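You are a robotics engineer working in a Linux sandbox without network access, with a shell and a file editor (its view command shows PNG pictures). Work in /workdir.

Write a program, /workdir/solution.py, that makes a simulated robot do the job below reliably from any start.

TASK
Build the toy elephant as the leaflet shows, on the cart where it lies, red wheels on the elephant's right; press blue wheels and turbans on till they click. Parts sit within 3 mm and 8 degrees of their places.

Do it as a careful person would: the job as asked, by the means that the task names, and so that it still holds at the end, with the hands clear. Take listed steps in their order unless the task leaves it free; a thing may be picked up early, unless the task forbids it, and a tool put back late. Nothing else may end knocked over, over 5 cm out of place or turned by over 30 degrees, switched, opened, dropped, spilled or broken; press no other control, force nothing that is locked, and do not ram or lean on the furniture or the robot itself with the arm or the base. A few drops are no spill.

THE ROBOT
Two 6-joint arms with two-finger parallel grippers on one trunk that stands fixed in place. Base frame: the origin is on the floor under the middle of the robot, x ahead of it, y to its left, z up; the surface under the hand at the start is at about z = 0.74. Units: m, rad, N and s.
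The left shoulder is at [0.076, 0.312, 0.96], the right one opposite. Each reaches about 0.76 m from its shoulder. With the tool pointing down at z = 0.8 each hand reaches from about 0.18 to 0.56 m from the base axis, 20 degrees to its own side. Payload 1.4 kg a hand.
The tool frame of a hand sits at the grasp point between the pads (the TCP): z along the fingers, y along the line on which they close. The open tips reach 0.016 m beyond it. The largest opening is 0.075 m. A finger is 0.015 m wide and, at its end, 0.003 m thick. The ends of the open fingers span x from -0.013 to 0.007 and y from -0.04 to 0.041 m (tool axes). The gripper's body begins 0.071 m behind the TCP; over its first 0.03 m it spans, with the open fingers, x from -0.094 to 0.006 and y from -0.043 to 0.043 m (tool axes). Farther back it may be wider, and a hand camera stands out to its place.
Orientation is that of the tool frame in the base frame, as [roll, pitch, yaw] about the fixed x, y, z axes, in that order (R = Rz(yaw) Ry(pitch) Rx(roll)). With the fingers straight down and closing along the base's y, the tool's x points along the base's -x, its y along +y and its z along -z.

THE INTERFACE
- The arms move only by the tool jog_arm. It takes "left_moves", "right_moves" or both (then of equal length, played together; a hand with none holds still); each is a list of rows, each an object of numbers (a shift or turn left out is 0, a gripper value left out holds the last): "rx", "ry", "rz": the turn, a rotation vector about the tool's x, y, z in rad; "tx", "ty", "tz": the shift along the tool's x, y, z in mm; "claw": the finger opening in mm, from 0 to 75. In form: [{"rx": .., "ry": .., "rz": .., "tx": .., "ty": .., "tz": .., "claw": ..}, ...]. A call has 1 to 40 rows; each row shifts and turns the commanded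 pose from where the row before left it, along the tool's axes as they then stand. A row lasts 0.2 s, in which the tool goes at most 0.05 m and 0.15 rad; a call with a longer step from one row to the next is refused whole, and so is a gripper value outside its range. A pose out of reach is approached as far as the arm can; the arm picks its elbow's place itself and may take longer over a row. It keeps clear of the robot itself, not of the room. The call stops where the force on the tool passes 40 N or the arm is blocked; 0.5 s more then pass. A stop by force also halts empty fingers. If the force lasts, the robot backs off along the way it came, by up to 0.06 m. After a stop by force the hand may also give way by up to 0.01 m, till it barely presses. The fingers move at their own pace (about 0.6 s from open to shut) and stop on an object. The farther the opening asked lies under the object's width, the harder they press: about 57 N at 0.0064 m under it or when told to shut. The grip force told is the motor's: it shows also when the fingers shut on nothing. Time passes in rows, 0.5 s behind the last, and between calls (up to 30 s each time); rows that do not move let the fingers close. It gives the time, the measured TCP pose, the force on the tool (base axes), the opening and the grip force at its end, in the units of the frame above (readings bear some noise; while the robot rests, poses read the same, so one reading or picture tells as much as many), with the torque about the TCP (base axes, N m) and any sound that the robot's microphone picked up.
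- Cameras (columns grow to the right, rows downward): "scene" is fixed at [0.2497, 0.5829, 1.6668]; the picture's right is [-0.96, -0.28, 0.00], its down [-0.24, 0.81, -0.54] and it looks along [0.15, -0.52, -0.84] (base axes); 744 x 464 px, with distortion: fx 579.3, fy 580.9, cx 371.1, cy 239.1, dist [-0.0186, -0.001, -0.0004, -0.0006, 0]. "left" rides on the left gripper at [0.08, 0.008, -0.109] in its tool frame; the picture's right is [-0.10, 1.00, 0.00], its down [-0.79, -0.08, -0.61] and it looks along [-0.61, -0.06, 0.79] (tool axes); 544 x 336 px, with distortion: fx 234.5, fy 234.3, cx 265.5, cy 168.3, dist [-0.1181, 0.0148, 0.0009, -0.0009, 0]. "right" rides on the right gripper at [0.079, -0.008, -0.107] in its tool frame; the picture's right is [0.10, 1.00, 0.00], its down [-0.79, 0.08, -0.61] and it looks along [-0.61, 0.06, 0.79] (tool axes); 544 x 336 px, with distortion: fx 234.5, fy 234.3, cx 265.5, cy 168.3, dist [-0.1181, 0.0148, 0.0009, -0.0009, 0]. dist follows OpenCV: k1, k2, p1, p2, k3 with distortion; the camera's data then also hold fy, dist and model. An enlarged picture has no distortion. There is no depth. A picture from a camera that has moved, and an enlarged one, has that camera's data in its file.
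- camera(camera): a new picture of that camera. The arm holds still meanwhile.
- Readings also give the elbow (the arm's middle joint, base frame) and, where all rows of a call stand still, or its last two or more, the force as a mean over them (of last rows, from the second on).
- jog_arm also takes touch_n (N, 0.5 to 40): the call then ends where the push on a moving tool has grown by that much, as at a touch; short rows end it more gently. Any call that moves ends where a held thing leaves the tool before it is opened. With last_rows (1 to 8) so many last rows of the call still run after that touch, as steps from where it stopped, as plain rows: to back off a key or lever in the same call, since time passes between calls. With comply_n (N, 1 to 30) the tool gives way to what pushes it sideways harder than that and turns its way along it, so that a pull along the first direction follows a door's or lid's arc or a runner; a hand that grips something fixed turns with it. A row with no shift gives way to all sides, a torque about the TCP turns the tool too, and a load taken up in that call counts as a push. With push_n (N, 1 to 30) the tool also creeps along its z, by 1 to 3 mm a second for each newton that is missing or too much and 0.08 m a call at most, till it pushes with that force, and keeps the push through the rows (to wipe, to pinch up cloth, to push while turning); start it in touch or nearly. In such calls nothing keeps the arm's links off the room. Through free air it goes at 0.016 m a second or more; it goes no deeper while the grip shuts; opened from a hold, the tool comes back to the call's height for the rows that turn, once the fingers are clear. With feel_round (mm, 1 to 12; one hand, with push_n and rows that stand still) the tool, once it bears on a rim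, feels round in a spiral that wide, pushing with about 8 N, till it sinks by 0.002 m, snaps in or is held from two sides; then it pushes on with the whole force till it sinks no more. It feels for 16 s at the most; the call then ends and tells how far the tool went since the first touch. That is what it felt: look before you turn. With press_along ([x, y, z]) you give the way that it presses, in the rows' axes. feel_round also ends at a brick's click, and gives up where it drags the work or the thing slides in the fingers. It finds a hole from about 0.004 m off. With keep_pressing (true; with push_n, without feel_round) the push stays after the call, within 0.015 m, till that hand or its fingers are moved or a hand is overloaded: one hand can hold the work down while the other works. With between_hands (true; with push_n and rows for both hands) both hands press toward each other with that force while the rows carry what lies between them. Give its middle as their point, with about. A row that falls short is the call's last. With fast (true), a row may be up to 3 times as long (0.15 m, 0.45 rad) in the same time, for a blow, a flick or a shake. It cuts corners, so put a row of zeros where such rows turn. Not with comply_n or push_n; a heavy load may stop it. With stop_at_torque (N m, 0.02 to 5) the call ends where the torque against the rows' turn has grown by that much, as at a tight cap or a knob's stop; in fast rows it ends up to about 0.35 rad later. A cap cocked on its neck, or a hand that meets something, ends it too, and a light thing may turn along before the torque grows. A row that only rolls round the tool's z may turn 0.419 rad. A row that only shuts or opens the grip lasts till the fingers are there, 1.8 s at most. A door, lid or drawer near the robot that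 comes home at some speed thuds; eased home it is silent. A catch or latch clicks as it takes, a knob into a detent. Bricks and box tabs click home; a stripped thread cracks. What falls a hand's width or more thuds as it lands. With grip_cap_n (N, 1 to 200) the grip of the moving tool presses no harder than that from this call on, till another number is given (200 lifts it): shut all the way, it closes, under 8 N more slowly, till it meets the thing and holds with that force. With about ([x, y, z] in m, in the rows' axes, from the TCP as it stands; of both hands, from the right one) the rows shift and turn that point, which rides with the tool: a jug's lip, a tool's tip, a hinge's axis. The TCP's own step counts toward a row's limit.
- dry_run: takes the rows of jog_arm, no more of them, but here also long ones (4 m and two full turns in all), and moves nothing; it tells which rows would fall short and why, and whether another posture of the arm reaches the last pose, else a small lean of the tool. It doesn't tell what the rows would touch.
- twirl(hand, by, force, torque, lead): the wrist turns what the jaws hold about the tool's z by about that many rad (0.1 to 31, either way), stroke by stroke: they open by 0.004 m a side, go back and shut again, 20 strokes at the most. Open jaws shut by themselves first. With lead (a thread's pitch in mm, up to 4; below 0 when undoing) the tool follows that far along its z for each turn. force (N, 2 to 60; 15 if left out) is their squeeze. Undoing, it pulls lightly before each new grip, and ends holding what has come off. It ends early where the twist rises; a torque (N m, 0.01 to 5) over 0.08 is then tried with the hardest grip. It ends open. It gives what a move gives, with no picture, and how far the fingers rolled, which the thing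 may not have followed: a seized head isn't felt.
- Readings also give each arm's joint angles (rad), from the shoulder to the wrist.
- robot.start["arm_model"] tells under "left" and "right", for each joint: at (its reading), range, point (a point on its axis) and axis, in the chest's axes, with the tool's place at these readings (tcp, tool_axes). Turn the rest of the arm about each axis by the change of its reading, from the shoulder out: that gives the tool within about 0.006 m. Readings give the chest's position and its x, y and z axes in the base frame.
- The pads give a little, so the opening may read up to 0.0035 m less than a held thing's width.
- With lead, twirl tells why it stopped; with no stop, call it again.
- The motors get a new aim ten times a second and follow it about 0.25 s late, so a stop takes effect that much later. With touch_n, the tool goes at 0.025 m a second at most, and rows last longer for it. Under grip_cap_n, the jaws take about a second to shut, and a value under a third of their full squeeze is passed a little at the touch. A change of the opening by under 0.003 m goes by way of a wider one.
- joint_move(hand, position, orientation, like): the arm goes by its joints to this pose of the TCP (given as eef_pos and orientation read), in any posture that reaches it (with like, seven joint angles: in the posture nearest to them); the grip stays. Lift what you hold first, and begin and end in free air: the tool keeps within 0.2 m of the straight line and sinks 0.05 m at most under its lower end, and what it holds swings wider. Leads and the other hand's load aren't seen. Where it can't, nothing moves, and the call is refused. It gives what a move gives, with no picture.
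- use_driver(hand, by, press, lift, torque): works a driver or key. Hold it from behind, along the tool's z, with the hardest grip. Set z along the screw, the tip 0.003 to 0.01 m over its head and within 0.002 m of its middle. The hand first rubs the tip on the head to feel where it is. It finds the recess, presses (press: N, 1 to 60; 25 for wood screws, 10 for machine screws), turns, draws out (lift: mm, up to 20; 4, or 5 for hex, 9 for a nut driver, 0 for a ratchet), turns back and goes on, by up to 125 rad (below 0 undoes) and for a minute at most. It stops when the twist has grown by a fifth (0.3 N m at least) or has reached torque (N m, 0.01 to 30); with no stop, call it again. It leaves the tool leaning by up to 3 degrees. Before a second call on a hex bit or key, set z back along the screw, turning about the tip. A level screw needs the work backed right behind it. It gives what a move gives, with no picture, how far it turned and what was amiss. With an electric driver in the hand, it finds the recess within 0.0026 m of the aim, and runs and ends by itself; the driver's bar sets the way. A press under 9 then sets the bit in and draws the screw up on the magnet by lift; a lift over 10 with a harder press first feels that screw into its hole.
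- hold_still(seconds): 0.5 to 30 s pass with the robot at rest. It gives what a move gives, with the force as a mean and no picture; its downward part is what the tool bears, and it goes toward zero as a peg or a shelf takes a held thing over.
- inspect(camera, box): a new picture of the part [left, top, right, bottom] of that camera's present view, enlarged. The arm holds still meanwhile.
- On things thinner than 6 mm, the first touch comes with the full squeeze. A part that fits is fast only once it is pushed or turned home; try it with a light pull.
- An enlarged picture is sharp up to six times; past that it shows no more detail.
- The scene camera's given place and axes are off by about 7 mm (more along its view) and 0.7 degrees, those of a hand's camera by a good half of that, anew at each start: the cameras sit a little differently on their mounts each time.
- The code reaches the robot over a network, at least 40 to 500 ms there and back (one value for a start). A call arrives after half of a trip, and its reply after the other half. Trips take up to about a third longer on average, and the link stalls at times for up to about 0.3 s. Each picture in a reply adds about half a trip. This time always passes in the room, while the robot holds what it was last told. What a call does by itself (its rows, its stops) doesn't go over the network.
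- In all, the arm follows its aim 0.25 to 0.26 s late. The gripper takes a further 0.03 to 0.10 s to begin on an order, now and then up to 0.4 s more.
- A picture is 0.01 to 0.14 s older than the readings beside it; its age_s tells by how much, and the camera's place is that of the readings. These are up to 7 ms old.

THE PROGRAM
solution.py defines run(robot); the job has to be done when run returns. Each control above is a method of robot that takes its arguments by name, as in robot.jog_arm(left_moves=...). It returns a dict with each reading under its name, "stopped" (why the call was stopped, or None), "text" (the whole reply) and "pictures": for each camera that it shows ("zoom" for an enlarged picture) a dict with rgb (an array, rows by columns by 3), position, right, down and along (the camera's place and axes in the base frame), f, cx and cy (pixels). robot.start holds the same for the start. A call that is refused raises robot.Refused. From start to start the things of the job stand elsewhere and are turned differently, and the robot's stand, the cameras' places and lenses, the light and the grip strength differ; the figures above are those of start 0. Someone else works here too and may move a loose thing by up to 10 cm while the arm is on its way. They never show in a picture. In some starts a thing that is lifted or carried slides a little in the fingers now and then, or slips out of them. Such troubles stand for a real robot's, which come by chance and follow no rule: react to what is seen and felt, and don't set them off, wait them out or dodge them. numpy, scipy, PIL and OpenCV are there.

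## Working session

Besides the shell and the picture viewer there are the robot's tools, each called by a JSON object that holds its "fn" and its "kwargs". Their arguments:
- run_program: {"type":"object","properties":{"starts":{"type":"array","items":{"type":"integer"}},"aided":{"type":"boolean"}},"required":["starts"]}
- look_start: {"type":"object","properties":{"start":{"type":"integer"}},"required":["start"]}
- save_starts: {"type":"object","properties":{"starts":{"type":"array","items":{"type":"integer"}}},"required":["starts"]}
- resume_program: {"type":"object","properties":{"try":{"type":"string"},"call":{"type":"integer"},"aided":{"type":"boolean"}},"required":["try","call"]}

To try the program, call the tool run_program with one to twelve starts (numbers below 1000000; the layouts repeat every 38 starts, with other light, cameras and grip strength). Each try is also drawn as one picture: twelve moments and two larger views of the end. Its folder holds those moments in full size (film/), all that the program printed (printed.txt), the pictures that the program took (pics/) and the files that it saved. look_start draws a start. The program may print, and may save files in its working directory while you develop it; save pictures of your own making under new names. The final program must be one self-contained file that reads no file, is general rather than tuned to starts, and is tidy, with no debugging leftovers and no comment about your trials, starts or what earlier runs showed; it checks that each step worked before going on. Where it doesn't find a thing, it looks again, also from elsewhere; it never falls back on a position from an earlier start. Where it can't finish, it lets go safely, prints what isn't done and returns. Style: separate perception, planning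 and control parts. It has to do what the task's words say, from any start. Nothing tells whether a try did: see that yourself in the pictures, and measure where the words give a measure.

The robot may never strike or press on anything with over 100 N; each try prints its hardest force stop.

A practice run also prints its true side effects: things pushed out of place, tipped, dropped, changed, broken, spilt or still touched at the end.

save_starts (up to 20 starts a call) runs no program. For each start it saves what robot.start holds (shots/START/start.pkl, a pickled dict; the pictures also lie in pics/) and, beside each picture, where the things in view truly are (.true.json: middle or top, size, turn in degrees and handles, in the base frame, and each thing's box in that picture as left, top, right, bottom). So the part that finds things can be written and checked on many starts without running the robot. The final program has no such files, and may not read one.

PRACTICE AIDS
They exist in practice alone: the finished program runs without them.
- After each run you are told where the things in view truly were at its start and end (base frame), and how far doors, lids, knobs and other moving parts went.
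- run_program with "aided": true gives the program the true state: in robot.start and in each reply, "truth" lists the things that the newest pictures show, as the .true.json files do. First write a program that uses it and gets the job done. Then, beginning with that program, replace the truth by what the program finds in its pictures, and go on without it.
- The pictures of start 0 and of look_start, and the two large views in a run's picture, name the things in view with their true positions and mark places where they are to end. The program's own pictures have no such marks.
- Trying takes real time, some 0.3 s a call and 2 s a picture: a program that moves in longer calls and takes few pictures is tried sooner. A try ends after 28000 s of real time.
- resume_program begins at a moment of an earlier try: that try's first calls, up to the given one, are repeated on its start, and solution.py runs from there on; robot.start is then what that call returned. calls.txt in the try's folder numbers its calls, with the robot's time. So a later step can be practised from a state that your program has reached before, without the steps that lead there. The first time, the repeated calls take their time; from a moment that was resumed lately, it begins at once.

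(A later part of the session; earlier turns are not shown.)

```bash
cd /workdir && cat src/a_*.py src/b_*.py src/c_*.py
```

```text
"""Builds the toy elephant on its cart with two arms.

Perception lays the edges of the kit's known shapes on the pictures and keeps one belief about the cameras, the
arms' errors and the parts. Planning picks grips, regrasps and paths that are in reach and clear. Control moves
the soft arms by that belief, and the builder checks each step of the leaflet before it takes the next.
"""
from collections import Counter
from contextlib import suppress
from functools import cache, cached_property
from itertools import product

import cv2
import numpy as np
from scipy.sparse.csgraph import dijkstra
from scipy.spatial import ConvexHull, cKDTree
from scipy.spatial.transform import Rotation

# ======================================================================
# Geometry and kinematics (lengths in mm, angles in rad)
# ======================================================================

X, Y, Z = np.eye(3)
DEG = np.pi / 180
TABLE = 740.0
HANDS = ("left", "right")
SIDE = {"left": 1.0, "right": -1.0}


def unit(v):
    v = np.asarray(v, float)
    return v / np.maximum(np.linalg.norm(v, axis=-1, keepdims=True), 1e-12)


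def norm(v):
    return float(np.linalg.norm(v))


def wrap(angle):
    return (angle + np.pi) % (2 * np.pi) - np.pi


def rot(vector):
    return cv2.Rodrigues(np.asarray(vector, float))[0]


def rotvec(R):
    return Rotation.from_matrix(R).as_rotvec()


def pose(p=(0, 0, 0), R=None):
    T = np.eye(4)
    T[:3, 3] = p
    if R is not None:
        T[:3, :3] = R
    return T


def turn(vector, about=(0, 0, 0)):
    R = rot(vector)
    return pose(about - R @ np.asarray(about, float), R)


def inv(T):
    return pose(-T[:3, :3].T @ T[:3, 3], T[:3, :3].T)


def apply(T, points):
    return np.asarray(points, float) @ T[:3, :3].T + T[:3, 3]


def shifted(T, shift):
    return pose(shift) @ T


def nudged(T, step):
    """T moved by step[:3] and turned by step[3:] about its own origin, in the parent's axes."""
    return pose(T[:3, 3] + step[:3], rot(step[3:]) @ T[:3, :3])


def gap(A, B):
    """The step that nudges B onto A."""
    return np.r_[A[:3, 3] - B[:3, 3], rotvec(A[:3, :3] @ B[:3, :3].T)]


def tool_axes(along, camera_side):
    """Tool orientation with the fingers pointing `along` and the camera toward `camera_side`."""
    z = unit(along)
    x = unit(camera_side - z * (z @ camera_side))
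    return np.column_stack([x, np.cross(z, x), z])


def pointing(along):
    """Some orientation whose z axis lies along this direction."""
    return tool_axes(along, X if abs(unit(along)[0]) < 0.9 else Z)


def rz(a):
    c, s = np.cos(a), np.sin(a)
    return np.array([[c, -s, 0], [s, c, 0], [0, 0, 1.0]])


def ry(a):
    c, s = np.cos(a), np.sin(a)
    return np.array([[c, 0, s], [0, 1.0, 0], [-s, 0, c]])


def rx(a):
    c, s = np.cos(a), np.sin(a)
    return np.array([[1.0, 0, 0], [0, c, -s], [0, s, c]])


class Kinematics:
    """Closed-form kinematics of one arm; six joint angles, as read without the idle third one."""

    LOW = np.array([-2.583, -1.535, 0.5, -1.535, 0.035, -2.059])
    HIGH = np.array([3.019, 2.059, 3.054, 1.535, 3.106, 2.059])
    UPPER, FORE, FORE_BEND = 264.0, np.hypot(245, 60), np.arctan2(60, 245)
    WRIST, REACH, OFFSET = 74.0, 166.3, 44.0
    FLANGE = np.array([[0, 0, 1.0], [0, 1, 0], [-1, 0, 0]])

    def __init__(self, hand):
        self.side = SIDE[hand]
        self.base = np.array([60.0, 300 * self.side, 960])

    def chain(self, q):
        """Tool pose, a point on each joint's axis, and the axes."""
        s = self.side
        R1 = rz(-s * q[0])
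        shoulder = self.base + 20 * R1[:, 0]
        elbow = shoulder + self.UPPER * (R1 @ ry(q[1]))[:, 2]
        pitch = q[1] + q[2] - np.pi / 2
        fore = elbow + self.FORE * (R1 @ ry(pitch - self.FORE_BEND))[:, 0]
        R4 = R1 @ ry(pitch + q[3])
        wrist = fore + self.WRIST * R4[:, 0]
        R = R4 @ rz(s * (q[4] - np.pi / 2)) @ rx(-s * q[5]) @ self.FLANGE
        T = pose(wrist + self.REACH * R[:, 2] + self.OFFSET * R[:, 0], R)
        points = np.array([self.base, shoulder, elbow, fore, wrist, wrist])
        axes = np.array([-s * Z, R1[:, 1], R1[:, 1], R1[:, 1], s * R4[:, 2], -s * R[:, 2]])
        return T, points, axes

    def forward(self, q):
        return self.chain(q)[0]

    def jacobian(self, q):
        T, points, axes = self.chain(q)
        return np.vstack([np.cross(axes, T[:3, 3] - points).T, axes.T])

    def gravity(self, q):
        """The torque (N m) that the arm's own weight puts on each joint."""
        T, points, axes = self.chain(q)
        centres = np.array([points[1:3].mean(0), points[2:4].mean(0), *(points[4] + np.outer((0, 35, 85), T[:3, 2]))])
        weights = np.outer((1.47, 0.98, 0.47, 0.4, 0.5), -9.81e-3 * Z)
        return np.array([axes[j] @ np.cross(centres - points[j], weights)[max(j - 1, 0):].sum(0) for j in range(6)])

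    def inverse(self, T):
        """Joint angles for one tool pose or many; the arm comes out straight where a pose is too far."""
        s = self.side
        w = T[..., :3, 3] - self.REACH * T[..., :3, 2] - self.OFFSET * T[..., :3, 0] - self.base
        yaw = np.arctan2(w[..., 1], w[..., 0])
        cos, sin = np.cos(yaw)[..., None], np.sin(yaw)[..., None]
        ahead, aside = cos * T[..., 0, :3] + sin * T[..., 1, :3], cos * T[..., 1, :3] - sin * T[..., 0, :3]
        pitch = np.arctan2(-T[..., 2, 2], ahead[..., 2])
        swing = np.arcsin(np.clip(aside[..., 2], -1, 1))
        roll = np.arctan2(aside[..., 0], aside[..., 1])
        r = np.hypot(w[..., 0], w[..., 1]) - 20 - self.WRIST * np.cos(pitch)
        h = w[..., 2] + self.WRIST * np.sin(pitch)
        bend = np.arccos(np.clip((r * r + h * h - self.UPPER ** 2 - self.FORE ** 2) / (2 * self.UPPER * self.FORE), -1, 1))
        shoulder = np.arctan2(r, h) - np.arctan2(self.FORE * np.sin(bend), self.UPPER + self.FORE * np.cos(bend))
        elbow = bend + self.FORE_BEND
        wrist = wrap(pitch - shoulder - elbow + np.pi / 2)
        return np.stack([-s * yaw, shoulder, elbow, wrist, np.pi / 2 + s * swing, -s * roll], -1)

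    def margin(self, q):
        """How far the joints stay inside their ranges; below 0 the pose is out of reach."""
        return np.minimum(q - self.LOW, self.HIGH - q).min(-1)

    def limited(self, q, margin):
        return np.clip(q, self.LOW + margin, self.HIGH - margin)

    def sweep(self, q, other):
        """About how far the fastest point of the hand travels between two sets of joint angles."""
        motion = self.jacobian((q + other) / 2) @ (other - q)
        return norm(motion[:3]) + 140 * norm(motion[3:])


# ======================================================================
# Solids: ray casting, edges and surface points
# ======================================================================

PAINTS = {
    "table": (110, 105, 96), "pine": (250, 220, 175), "beech": (250, 220, 160), "brown": (160, 115, 70),
    "red": (215, 35, 30), "blue": (35, 80, 175), "yellow": (240, 195, 35), "orange": (240, 110, 35),
    "pink": (240, 135, 170), "green": (30, 115, 55), "grey": (170, 180, 190), "white": (240, 232, 215),
    "black": (48, 48, 50),
}
PAINT = {name: i for i, name in enumerate(PAINTS)}
COLOURS = np.array(list(PAINTS.values()), float)
CREASE = np.cos(32 * DEG)


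def evenly(first, last, step):
    return np.linspace(first, last, int(np.ceil(abs(last - first) / step)) + 1)


def spread(A, B, step):
    """Evenly spaced points on the segments from A to B, with their directions."""
    length = np.linalg.norm(B - A, axis=1)
    ends = np.cumsum(length)
    if not len(ends) or ends[-1] < 1e-6:
        return np.zeros((0, 3)), np.zeros((0, 3))
    count = int(ends[-1] / step) + 1
    at = (np.arange(count) + 0.487) * ends[-1] / count
    i = np.searchsorted(ends, at)
    way = (B - A)[i] / length[i, None]
    return B[i] - way * (ends[i] - at)[:, None], way


class Solid:
    """A body with its own axes T in a part's frame. hit(), edges() and surface() work in its own axes."""

    def bound(self, points, T):
        self.T = np.eye(4) if T is None else T
        self.corners = apply(self.T, points)
        self.centre = (self.corners.min(0) + self.corners.max(0)) / 2
        self.radius = np.linalg.norm(self.corners - self.centre, axis=1).max() + 0.3


class Prism(Solid):
    """Outlines in the xy plane (the first is the rim, the others holes), drawn out from z0 to z1."""

    def __init__(self, loops, z0, z1, paint, T=None):
        loops = [np.asarray(loop, float) for loop in loops]
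        self.A = np.vstack(loops)
        self.E = np.vstack([np.roll(loop, -1, 0) - loop for loop in loops])
        self.before = np.vstack([loop - np.roll(loop, 1, 0) for loop in loops])
        self.sharp = (unit(self.E) * unit(self.before)).sum(1) < CREASE
        self.walls = unit(np.c_[self.E[:, 1], -self.E[:, 0], np.zeros(len(self.E))])
        self.z0, self.z1, self.paint = min(z0, z1), max(z0, z1), PAINT[paint]
        self.low, self.high = (np.c_[self.A, np.full(len(self.A), z)] for z in (self.z0, self.z1))
        self.bound(np.vstack([self.low, self.high]), T)

    def hit(self, eye, rays):
        E, w = self.E, self.A - eye[:2]
        scale = 1 / (rays[:, :2] @ np.array([E[:, 1], -E[:, 0]]) + 1e-15)
        t = (w[:, 0] * E[:, 1] - w[:, 1] * E[:, 0]) * scale
        s = (rays[:, :2] @ np.array([-w[:, 1], w[:, 0]])) * scale
        crosses = (s >= 0) & (s < 1)
        caps = (np.array([self.z0, self.z1]) - eye[2]) / (rays[:, 2:] + 1e-15)
        first, last = np.maximum(caps.min(1), 0)[:, None], caps.max(1)[:, None]
        crosses &= t > first
        on_cap = (crosses.sum(1) % 2 == 1) & (first[:, 0] > 0)
        t = np.where(crosses & (t < last), t, np.inf)
        wall = t.argmin(1)
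        depth = np.where(on_cap, first[:, 0], t[np.arange(len(t)), wall])
        return depth, np.where(on_cap[:, None], Z, self.walls[wall]), np.full(len(t), self.paint)

    def edges(self, eye, step):
        w = self.A - eye[:2]
        facing = [w[:, 0] * e[:, 1] > w[:, 1] * e[:, 0] for e in (self.E, self.before)]
        upright = self.sharp | (facing[0] != facing[1])
        E = np.c_[self.E, np.zeros(len(w))]
        return spread(np.vstack([self.low, self.high, self.low[upright]]),
                      np.vstack([self.low + E, self.high + E, self.high[upright]]), step)

    def surface(self, step):
        rim = np.vstack([self.low, spread(self.low, self.low + np.c_[self.E, np.zeros(len(self.E))], step)[0]])
        walls = [rim + height * Z for height in evenly(0, self.z1 - self.z0, step)]
        cap = np.array(list(product(*(evenly(a.min(), a.max(), step) for a in self.A.T), [self.z1])))
        eye = np.array([0.01, 0.02, 1e5])
        cap = cap[np.isfinite(self.hit(eye, unit(cap - eye))[0])]
        return np.vstack([*walls, cap])


class Lathe(Solid):
    """A profile of (radius, z[, paint from here on]) turned about z."""

    def __init__(self, profile, T=None):
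        self.r, self.z = (np.array([p[i] for p in profile], float) for i in (0, 1))
        paints = []
        for i, p in enumerate(profile[:-1]):
            paints.append(PAINT[p[2]] if len(p) > 2 else paints[-1])
            if abs(self.z[i + 1] - self.z[i]) < 0.045:
                self.z[i + 1] = self.z[i] + 0.008
        self.paints = np.array(paints)
        dr, dz = np.diff(self.r), np.diff(self.z)
        self.slope = dr / dz
        self.normals = unit(np.c_[dz, -dr])
        bent = (self.normals[1:] * self.normals[:-1]).sum(1) < CREASE
        self.sharp = np.r_[True, bent | (np.diff(self.paints) != 0), True]
        ring = circle(0, 0, 1, 16)
        self.bound(np.vstack([np.c_[r * ring, np.full(16, z)] for r, z in zip(self.r, self.z)]), T)

    def hit(self, eye, rays):
        near = -(rays @ eye)
        start = eye + rays * near[:, None]
        radius = self.r[:-1] + self.slope * (start[:, 2:] - self.z[:-1])
        rate = self.slope * rays[:, 2:]
        a = 1 - rays[:, 2:] ** 2 - rate ** 2 + 1e-15
        b = (start[:, :2] * rays[:, :2]).sum(1)[:, None] - rate * radius
        root = b * b - a * ((start[:, :2] ** 2).sum(1)[:, None] - radius ** 2)
        real, root = root > 0, np.sqrt(np.abs(root))
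        best = np.full(a.shape, np.inf)
        for t in ((-b - root) / a, (-b + root) / a):
            z = start[:, 2:] + t * rays[:, 2:]
            best = np.where(real & ((z - self.z[:-1]) * (z - self.z[1:]) <= 0) & (t < best), t, best)
        band = best.argmin(1)
        t = best[np.arange(len(best)), band]
        out = unit(start[:, :2] + np.minimum(t, 1e4)[:, None] * rays[:, :2])
        return t + near, np.c_[out * self.normals[band, :1], self.normals[band, 1]], self.paints[band]

    def edges(self, eye, step):
        counts = (2 * np.pi * self.r / step).astype(int)
        i = np.repeat(np.arange(len(counts)), counts)
        angle = 2 * np.pi * (np.arange(len(i)) + 0.3) / counts[i]
        c, s = np.cos(angle), np.sin(angle)
        toward = np.c_[c * eye[0] + s * eye[1] - self.r[i], eye[2] - self.z[i]]
        facing = [(toward * self.normals[np.clip(j, 0, len(self.normals) - 1)]).sum(1) > 0 for j in (i - 1, i)]
        keep = self.sharp[i] | (facing[0] != facing[1])
        rings = np.c_[self.r[i] * c, self.r[i] * s, self.z[i]][keep], np.c_[-s, c, 0 * c][keep]
        grazing = (self.r[:-1] + self.slope * (eye[2] - self.z[:-1])) / (np.hypot(*eye[:2]) + 1e-9)
        j = np.flatnonzero(np.abs(grazing) < 1)
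        angle = np.arctan2(eye[1], eye[0]) + np.r_[np.arccos(grazing[j]), -np.arccos(grazing[j])]
        A, B = (np.c_[self.r[k] * np.cos(angle), self.r[k] * np.sin(angle), self.z[k]]
                for k in (np.r_[j, j], np.r_[j, j] + 1))
        sides = spread(A, B, step)
        return np.vstack([rings[0], sides[0]]), np.vstack([rings[1], sides[1]])

    def surface(self, step):
        line = np.c_[self.r, 0 * self.r, self.z]
        line = np.vstack([line[self.sharp], spread(line[:-1], line[1:], step)[0]])
        rings = [(circle(0, 0, r, int(6 * r / step) + 3), z) for r, _, z in line]
        return np.vstack([np.c_[ring, np.full(len(ring), z)] for ring, z in rings])


class Hull(Solid):
    """The convex hull of some points; plans keep `padding` more room around it."""

    def __init__(self, points, paint="black", padding=0):
        points = np.asarray(points, float)
        hull = ConvexHull(points)
        faces = hull.equations
        self.planes = faces[np.unique(faces.round(4), axis=0, return_index=True)[1]]
        seams = [(f, g, *np.delete(hull.simplices[f], k)) for f, row in enumerate(hull.neighbors)
                 for k, g in enumerate(row) if f < g and faces[f, :3] @ faces[g, :3] < 0.99999]
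        f, g, a, b = np.array(seams).T
        self.beside, self.A, self.B = (faces[f], faces[g]), points[a], points[b]
        self.paint, self.padding = PAINT[paint], padding
        self.bound(points[hull.vertices], None)

    def hit(self, eye, rays):
        rate = rays @ self.planes[:, :3].T + 1e-15
        t = -(self.planes @ np.r_[eye, 1]) / rate
        entry = np.where(rate < 0, t, 0)
        depth = entry.max(1)
        inside = (depth > 0) & (depth < np.where(rate > 0, t, np.inf).min(1))
        return np.where(inside, depth, np.inf), self.planes[entry.argmax(1), :3], np.full(len(t), self.paint)

    def edges(self, eye, step):
        rim = (self.beside[0] @ np.r_[eye, 1] > 0) != (self.beside[1] @ np.r_[eye, 1] > 0)
        return spread(self.A[rim], self.B[rim], step)

    def surface(self, step):
        return np.vstack([self.corners, spread(self.A, self.B, step)[0]])

    @cached_property
    def samples(self):
        return self.surface(25)

    def distance(self, points):
        """A lower bound of each point's distance; below 0 inside."""
        return (points @ self.planes[:, :3].T + self.planes[:, 3]).max(1)


def circle(x, y, r, sides=24):
    a = 2 * np.pi * (np.arange(sides) + 0.5) / sides
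    return np.c_[x + r * np.cos(a), y + r * np.sin(a)]


def oblong(x, y, length, width):
    return np.array([[-1, -1], [1, -1], [1, 1], [-1, 1]]) * [length / 2, width / 2] + [x, y]


def block(x, y, length, width, z0, z1, paint, holes=()):
    return Prism([oblong(x, y, length, width), *holes], z0, z1, paint)


def cutout(loops, y0, y1, paint):
    """Outlines in the xz plane, drawn out along y."""
    return Prism(loops, -y0, -y1, paint, pose(R=rx(np.pi / 2)))


def box_corners(low, high):
    return np.array(list(product(*zip(low, high))), float)


def rod(start, end, radius, paint="black", padding=4):
    ring = np.c_[circle(0, 0, radius, 8), np.zeros(8)] @ pointing(np.subtract(end, start)).T
    return Hull(np.vstack([ring + start, ring + end]), paint, padding)


def surface_points(shape, step):
    return np.vstack([apply(solid.T, solid.surface(step)) for solid in shape])


# ======================================================================
# The kit: shapes of the parts and of the holders screwed to the table
# ======================================================================

def holder_shapes():
    """The cradle and the three racks, measured from the middle of the cradle's foot."""
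    cradle = [block(0, 0, 134.1, 59.4, 0, 39, "brown")]
    for side in (-1, 1):
        cradle += [block(0, 34.2 * side, 59.6, 11.5, 0, 48.4, "brown"),
                   block(0, 49.8 * side, 59.6, 20, 0, 5.3, "brown")]
    axle_rack = [block(-75, 200.1, 139.8, 111.8, 0, 11.5, "brown",
                       [oblong(x, 238, 42.6, 15.1) for x in (-115, -35)])]
    for x in (-115, -35):
        fork = [(-11.9, 12), (11.9, 12), (11.9, 29.8), (5.8, 29.8), (5.8, 22), (-5.8, 22), (-5.8, 29.8), (-11.9, 29.8)]
        axle_rack.append(cutout([np.add(fork, (x, 0))], 178.1, 188, "brown"))
    wheel_rack = [block(-75.1, -150, 139.8, 39.8, 0, 11.5, "brown",
                        [oblong(x, -150, 42.6, 15.1) for x in (-115, -35)])]
    ear_rack = [block(100.1, -215.2, 35.8, 149.8, 0, 15.4, "brown",
                      [oblong(100, -187, 8.4, 80), circle(100, -270.4, 5.1)])]
    return cradle, axle_rack, wheel_rack, ear_rack


def cart_shape():
    holes = [oblong(33.2 * end, 0, 27.8, 29.7) for end in (-1, 1)]
    holes += [circle(113.1 * end, 0, 10.2) for end in (-1, 1)]
    shape = [block(0, 0, 256, 59.8, 39, 47.4, "pine"), block(0, 0, 256, 59.8, 47.4, 53.1, "pine", holes)]
    for x in (-80.1, 80.1):
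        shape.append(cutout([oblong(x, 30.2, 25.5, 22), circle(x, 27.8, 6.6, 16)], -29.9, 29.9, "pine"))
        shape.append(cutout([circle(x, 27.8, 6.8, 16)], -28.8, 28.8, "pine"))
        shape.append(cutout([circle(x, 27.8, 5.7, 16)], -28.9, 28.9, "black"))
    return shape


def wheel_shape(paint, hub):
    face = [(11.9, 6.5, "yellow"), (16, 6.5, paint), (22.1, 6.5), (23.7, 4.9)]
    back = [(23.7, 4.9), (22.1, 6.5), (16, 6.5, "yellow"), (11.9, 6.5, paint), (hub, 6.5), (hub, -6.5)]
    return Lathe([(hub, -6.5, paint)] + [(r, -z, *rest) for r, z, *rest in face] + back)


def axle_shape():
    return [wheel_shape("red", 5.2),
            Lathe([(0, -6.5, "beech"), (5.2, -6.5), (5.2, 68.7), (3.5, 70.7), (3.5, 81), (2.6, 82.5), (0, 82.5)])]


def figure_shape(paint, peg):
    body = [(0, 0, paint), (8, 0), (8.8, 1), (8.8, 14.6, "yellow"), (8.8, 17.8, paint), (8.8, 20.8),
            (7.4, 25.5), (5.1, 28.5)]
    head = [(7.9 * np.cos(a), 35.7 + 7.9 * np.sin(a), "beech") for a in np.arange(-54, 91, 18) * DEG]
    if peg:
        head = head[:-2] + [(3.2, 43.3), (3.2, 46.5), (2.3, 47.4), (0, 47.4)]
    return [Lathe(body + head)]


def turban_shape():
    return [Lathe([(0, 5, "orange"), (3.2, 5), (3.2, 0), (8.6, 0), (10.4, 2.5), (10.4, 4.8, "white"),
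                   (10.4, 7.4, "orange"), (10.4, 10.4), (8, 13.5), (4, 15.6), (0, 16)])]


def parasol_shape():
    return [Lathe([(0, 0, "beech"), (3, 0), (4, 1), (4, 70)]),
            Lathe([(0, 70, "yellow"), (27.9, 70), (27.9, 74.1, "orange"), (19.8, 82.1), (17, 83.5),
                   (7, 88), (7, 100), (4.5, 102.7), (0, 102.7)])]


def elephant_shape():
    """Its origin lies on the ground between the feet; the trunk points along +x."""
    side = [(-45.7, 0), (-20.4, 0), (-20.4, 24), (-17.1, 29.5), (-12, 31.4), (12, 31.4), (17.1, 29.5), (20.4, 24), (20.4, 0),
            (45.7, 0), (45.7, 43), (49, 45.9), (64, 47.9), (70, 52.7), (72.5, 50), (72.2, 30), (74.6, 24),
            (81, 18.5), (87, 18), (94.2, 24), (95.5, 28), (90.5, 29.2), (86.5, 27.2), (84.3, 31),
            (84, 38), (93.3, 77), (91, 83), (84.4, 94), (81, 98.9), (74, 101.5), (54.1, 101.5),
            (54.1, 77.3), (46.1, 77.3), (46.1, 101.5), (38.3, 99.6), (32.4, 87.4), (-37, 87.4), (-42.5, 85.5),
            (-49.9, 74), (-53.7, 67), (-45.7, 34)]
    peg = np.vstack([np.c_[oblong(-4, 0, width, width), np.full(4, z)]
                     for width, z in ((9.1, 87), (9.1, 100.4), (6.8, 101.9))])
    tusk = [(62.3, 62.1), (66.2, 54.6), (80, 51.7), (89.8, 57.5), (77.9, 57.6)]
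    return [cutout([side], -13.9, 13.9, "grey"), Hull(peg, "beech"), cutout([tusk], -14.1, 14.1, "white"),
            cutout([circle(74.1, 81.8, 4.3, 12)], -14.1, 14.1, "white"),
            cutout([circle(74.1, 81.8, 2.1, 12)], -14.2, 14.2, "black")]


def ears_shape():
    half = [(14.9, 26.4), (14.9, 8.8), (21, 0), (31, 0), (38.5, 7), (42.3, 17), (45, 30), (46, 40),
            (42.9, 47.5), (36, 51.6), (29, 54.1), (21, 51.9), (10, 49.2), (4, 49.5)]
    return [cutout([half + [(-x, z) for x, z in half[::-1]]], -3.4, 3.4, "pink")]


def saddle_shape():
    half = [(14.7, 34.4), (14.7, 0), (19.5, 0), (19.5, 34.4)]
    walls = [Prism([np.multiply(half, (side, 1))], -26.9, 26.9, "red", pose(R=np.column_stack([Y, Z, X])))
             for side in (-1, 1)]
    return [block(0, 0, 53.8, 39, 34.4, 39.2, "red", [oblong(0, 0, 9.8, 9.8)])] + walls


def seat_shape():
    holes = [circle(-22.5, 0, 9.4), circle(22.5, 0, 9.4), circle(0, 0, 4.3, 16)]
    return [block(0, 0, 69.6, 33.7, 0, 8, "yellow", [oblong(0, 0, 10.4, 10.4)]),
            block(0, 0, 69.6, 33.7, 8, 9.7, "yellow"), block(0, 0, 69.6, 33.7, 9.7, 21.4, "yellow", holes)]


def finger_shape(side):
    """One finger in the tool's axes, its pad on the plane y = 0: the tip, the root and the slide."""
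    tip = [(5, 0, 16), (5.8, 1.9, 16), (-6.3, 0, 16), (-6.3, 1.9, 16), (6.5, 0, 14), (6.4, 2.5, 14)]
    neck = [(6, 0.7, -10), (6.5, 6.4, -10), (-28.5, 0.5, -10), (-29, 6.5, -10)]
    root = [(6.5, 3.6, -50), (7.4, 21.7, -50), (-69, 3.8, -50), (-69, 23.6, -50)]
    slide = box_corners((-94, 2, -67), (5, 23, -50))
    return [Hull(np.multiply(points, (1, side, 1)), padding=padding)
            for points, padding in ((tip + neck, 0), (neck + root, 0), (slide, 3))]


def hand_shape(side):
    """The palm, the motors behind it and the camera on its rod, in the tool's axes."""
    camera = apply(pose((80, 8 * side, -109), ry(-37.5 * DEG)), box_corners((-16, -16, -27), (16, 16, -1)))
    return [*PALM, rod((-44, 0, -90), (-44, 0, -198), 33), Hull(camera, padding=4), rod((-30, 0, -110), (88, 8 * side, -122), 9)]


PALM = [Hull(box_corners((-94, -43, -92), (6, 43, -64)), padding=3)]
HAND_EXTREMES = np.array([(5.5, 0, 16), (-6.3, 0, 16), (105, 0, -118), (93, 0, -100),
                          *product((-94, 5), (-25, 25), [-50]), *product((-94, 5), (-43, 43), [-64]), (-44, 0, -200)])
FINGERS = {side: finger_shape(side) for side in (-1, 1)}
LINKS = [[rod(first * Z, (length + 30) * Z, 41, paint)] for first, length, paint in
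         ((60, Kinematics.UPPER, "white"), (-30, Kinematics.FORE, "white"), (-30, Kinematics.WRIST, "black"))]
TRUNK = Hull(box_corners((-200, -360, 0), (110, 360, 890)))
LEAFLET = Hull([(x, y, z) for x, z in ((258, 0), (386, 270), (450, 0)) for y in (-205, 225)], "white")
NEIGHBOURS = [Hull(box_corners(*box)) for box in (
    ((-115, -470, 0), (-55, -408, 22)), ((-190, -800, 0), (300, -445, 66)), ((-190, 445, 0), (300, 800, 50)))]
WORK_AREA = np.array([(-240, -440), (340, 430)])
SPARE_AREA = np.array([(-170, -340), (210, 340)])


class Kind:
    """What is known of one sort of part.

    turns: how many turns about its z leave it looking the same (ROUND for a turned part).
    rests: the directions that point down when it lies on the table, the usual one first.
    pinches: (point, closing axis, width, cost) for each way that the fingers may close on it.
    """

    def __init__(self, name, shape, paints, turns, rests, pinches):
        self.name, self.shape, self.pinches = name, shape, pinches
        self.paints = [PAINT[paint] for paint in paints.split()]
        self.round = turns == ROUND
        self.symmetries = np.array([pose(R=rz(2 * np.pi * i / turns)) for i in range(turns)])
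        self.points = surface_points(shape, 3)
        self.hulls = [Hull(solid.corners) for solid in shape]
        self.centre = (self.points.min(0) + self.points.max(0)) / 2
        if self.round:
            self.centre[:2] = 0
        self.radius = np.linalg.norm(self.points - self.centre, axis=1).max()
        self.rests = [self.resting(unit(down)) for down in rests]

    def nearest(self, T, other):
        """Of the poses that look the same as T, the one nearest to another."""
        R = T[:3, :3].T @ other[:3, :3]
        angle, period = np.arctan2(R[1, 0] - R[0, 1], R[0, 0] + R[1, 1]), 2 * np.pi / len(self.symmetries)
        return T @ pose(R=rz(angle if self.round else period * np.round(angle / period)))

    def resting(self, down):
        """Its pose on the table with its centre over the origin, and the angle after which that pose repeats."""
        R = np.eye(3) if down[2] < -0.999 else pointing(-down).T
        period = 2 * np.pi / (len(self.symmetries) if abs(down[2]) > 0.999 else 1)
        return pose(np.r_[-(R @ self.centre)[:2], -(self.points @ R[2]).min()], R), period


ROUND = 24
FIGURE_PINCHES = [(18 * Z, X, 17.6, 0), (9 * Z, X, 17.6, 0.3)]
CART = Kind("cart", cart_shape(), "pine", 2, [], [])
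AXLE = Kind("axle", axle_shape(), "red", ROUND, [(0.966, 0, 0.26), -Z],
            [(16 * X, Z, 13, 0), (-3 * Z, X, 47.4, 2.5), (25 * Z, X, 10.4, 1)])
WHEEL = Kind("wheel", [wheel_shape("blue", 3.8)], "blue", ROUND, [-Z, X],
             [(z * Z, X, 47.4, cost) for z, cost in ((0, 0), (2.5, 0.1), (4.9, 0.3))])
ELEPHANT = Kind("elephant", elephant_shape(), "grey", 1, [-Z, Y, -Y],
                [((15, 0, 68), Y, 27.8, 0), ((-20, 0, 68), Y, 27.8, 1), ((65, 0, 78), Y, 27.8, 1),
                 ((-4, 0, 95), X, 9.1, 2), ((33, 0, 10), X, 25.3, 2)])
EARS = Kind("ears", ears_shape(), "pink", 2, [Y],
            [((0, 0, 40), Y, 6.8, 0), ((28, 0, 40), Y, 6.8, 0), ((36, 0, 34), Y, 6.8, 0.2),
             ((30, 0, 17), X, 27.5, 1), ((28, 0, 27), Z, 54, 1)])
SADDLE = Kind("saddle", saddle_shape(), "red", 2, [-Z, Z, Y, X],
              [(30 * Z, Y, 39, 0), (36 * Z, X, 53.8, 0.8), (12 * Z, Y, 39, 1), ((0, 17, 20), X, 53.8, 1)])
SEAT = Kind("seat", seat_shape(), "yellow", 2, [-Z, Z, Y, X],
            [(13 * Z, Y, 33.7, 0), ((20, 0, 13), Y, 33.7, 0.8), (11 * Z, Z, 21.4, 1), (13 * Z, X, 69.6, 2)])
RIDER = Kind("rider", figure_shape("blue", True), "blue", ROUND, [-Z, X], FIGURE_PINCHES)
GUARD = Kind("guard", figure_shape("green", False), "green", ROUND, [-Z, X], FIGURE_PINCHES)
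TURBAN = Kind("turban", turban_shape(), "orange", ROUND, [-Z, X, Z], [(7 * Z, X, 20.8, 0), (8.5 * Z, X, 20.8, 0.4)])
PARASOL = Kind("parasol", parasol_shape(), "orange yellow", ROUND, [(0.777, 0, 0.629), (0.945, 0, -0.327)],
               [(26 * Z, X, 8, 0), (48 * Z, X, 8, 0), (72 * Z, X, 55.8, 0.5), (95 * Z, X, 14, 0.3)])
LOOSE_KINDS = (PARASOL, ELEPHANT, SADDLE, SEAT, RIDER, RIDER, GUARD, GUARD, TURBAN, TURBAN)

ACROSS = rx(np.pi / 2)
RACKED = [(AXLE, pose((x, 238, 27.6), ACROSS)) for x in (-115, -35)]
RACKED += [(WHEEL, pose((x, -150, 27.6), ACROSS)) for x in (-115, -35)]
RACKED += [(EARS, pose((100, -187, 4), rz(np.pi / 2)))]


class Site:
    """A place in the toy: a part of this kind belongs at the pose T on the part at the site `base`.

    It goes in along `way`, by `depth` from where its point `lead` could first touch (both in its own axes).
    `play` is how far (mm, degrees) it can shift there, and `clicks` says that it has to be pressed home.
    It is let go `short` of its place where a finger would be caught.
    """

    def __init__(self, name, kind, base, T, depth, play, way=-Z, lead=0, clicks=False, short=0):
        self.name, self.kind, self.base, self.T, self.short = name, kind, base, T, short
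        self.depth, self.play, self.way, self.lead, self.clicks = depth, play, way, lead * Z, clicks


def leaflet_steps():
    """The sites in the leaflet's order. The elephant faces the robot, which puts the red wheels on its right."""
    ends = (("front", -1), ("rear", 1))
    axles = [Site(f"{end} axle", AXLE, None, pose((80.1 * s, 38, 27.6), ACROSS), 74.5, (0.6, 0.5), Z, 82.5, short=12)
             for end, s in ends]
    wheels = [Site(f"{end} blue wheel", WHEEL, axle, pose(76 * Z), 13, (0.3, 1), lead=-6.5, clicks=True)
              for (end, _), axle in zip(ends, axles)]
    elephant = Site("elephant", ELEPHANT, None, pose(47.6 * Z, rz(np.pi)), 6, (0.7, 0.6))
    ears = Site("ears", EARS, elephant, pose((50.1, 0, 51.2), rz(np.pi / 2)), 50, (0.6, 1.5), lead=26.4)
    saddle = Site("saddle", SADDLE, elephant, pose((-4, 0, 53.5)), 35, (0.4, 1), lead=15)
    seat = Site("seat", SEAT, elephant, pose((-4, 0, 93.3)), 9, (0.4, 2))
    riders = [Site(f"{end} rider", RIDER, seat, pose((-22.5 * s, 0, 9.9)), 12, (0.4, 0.7)) for end, s in ends[::-1]]
    turbans = [Site(f"{end} turban", TURBAN, rider, pose(42 * Z), 6, (0.3, 2), clicks=True)
               for (end, _), rider in zip(ends[::-1], riders)]
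    parasol = Site("parasol", PARASOL, seat, pose(9.9 * Z), 12, (0.3, 2))
    guards = [Site(f"{end} guard", GUARD, None, pose((113.1 * s, 0, 47.6)), 6, (0.5, 0.7)) for end, s in ends[::-1]]
    return [*axles, *wheels, elephant, ears, saddle, seat, *riders, *turbans, parasol, *guards]


SITES = leaflet_steps()
```

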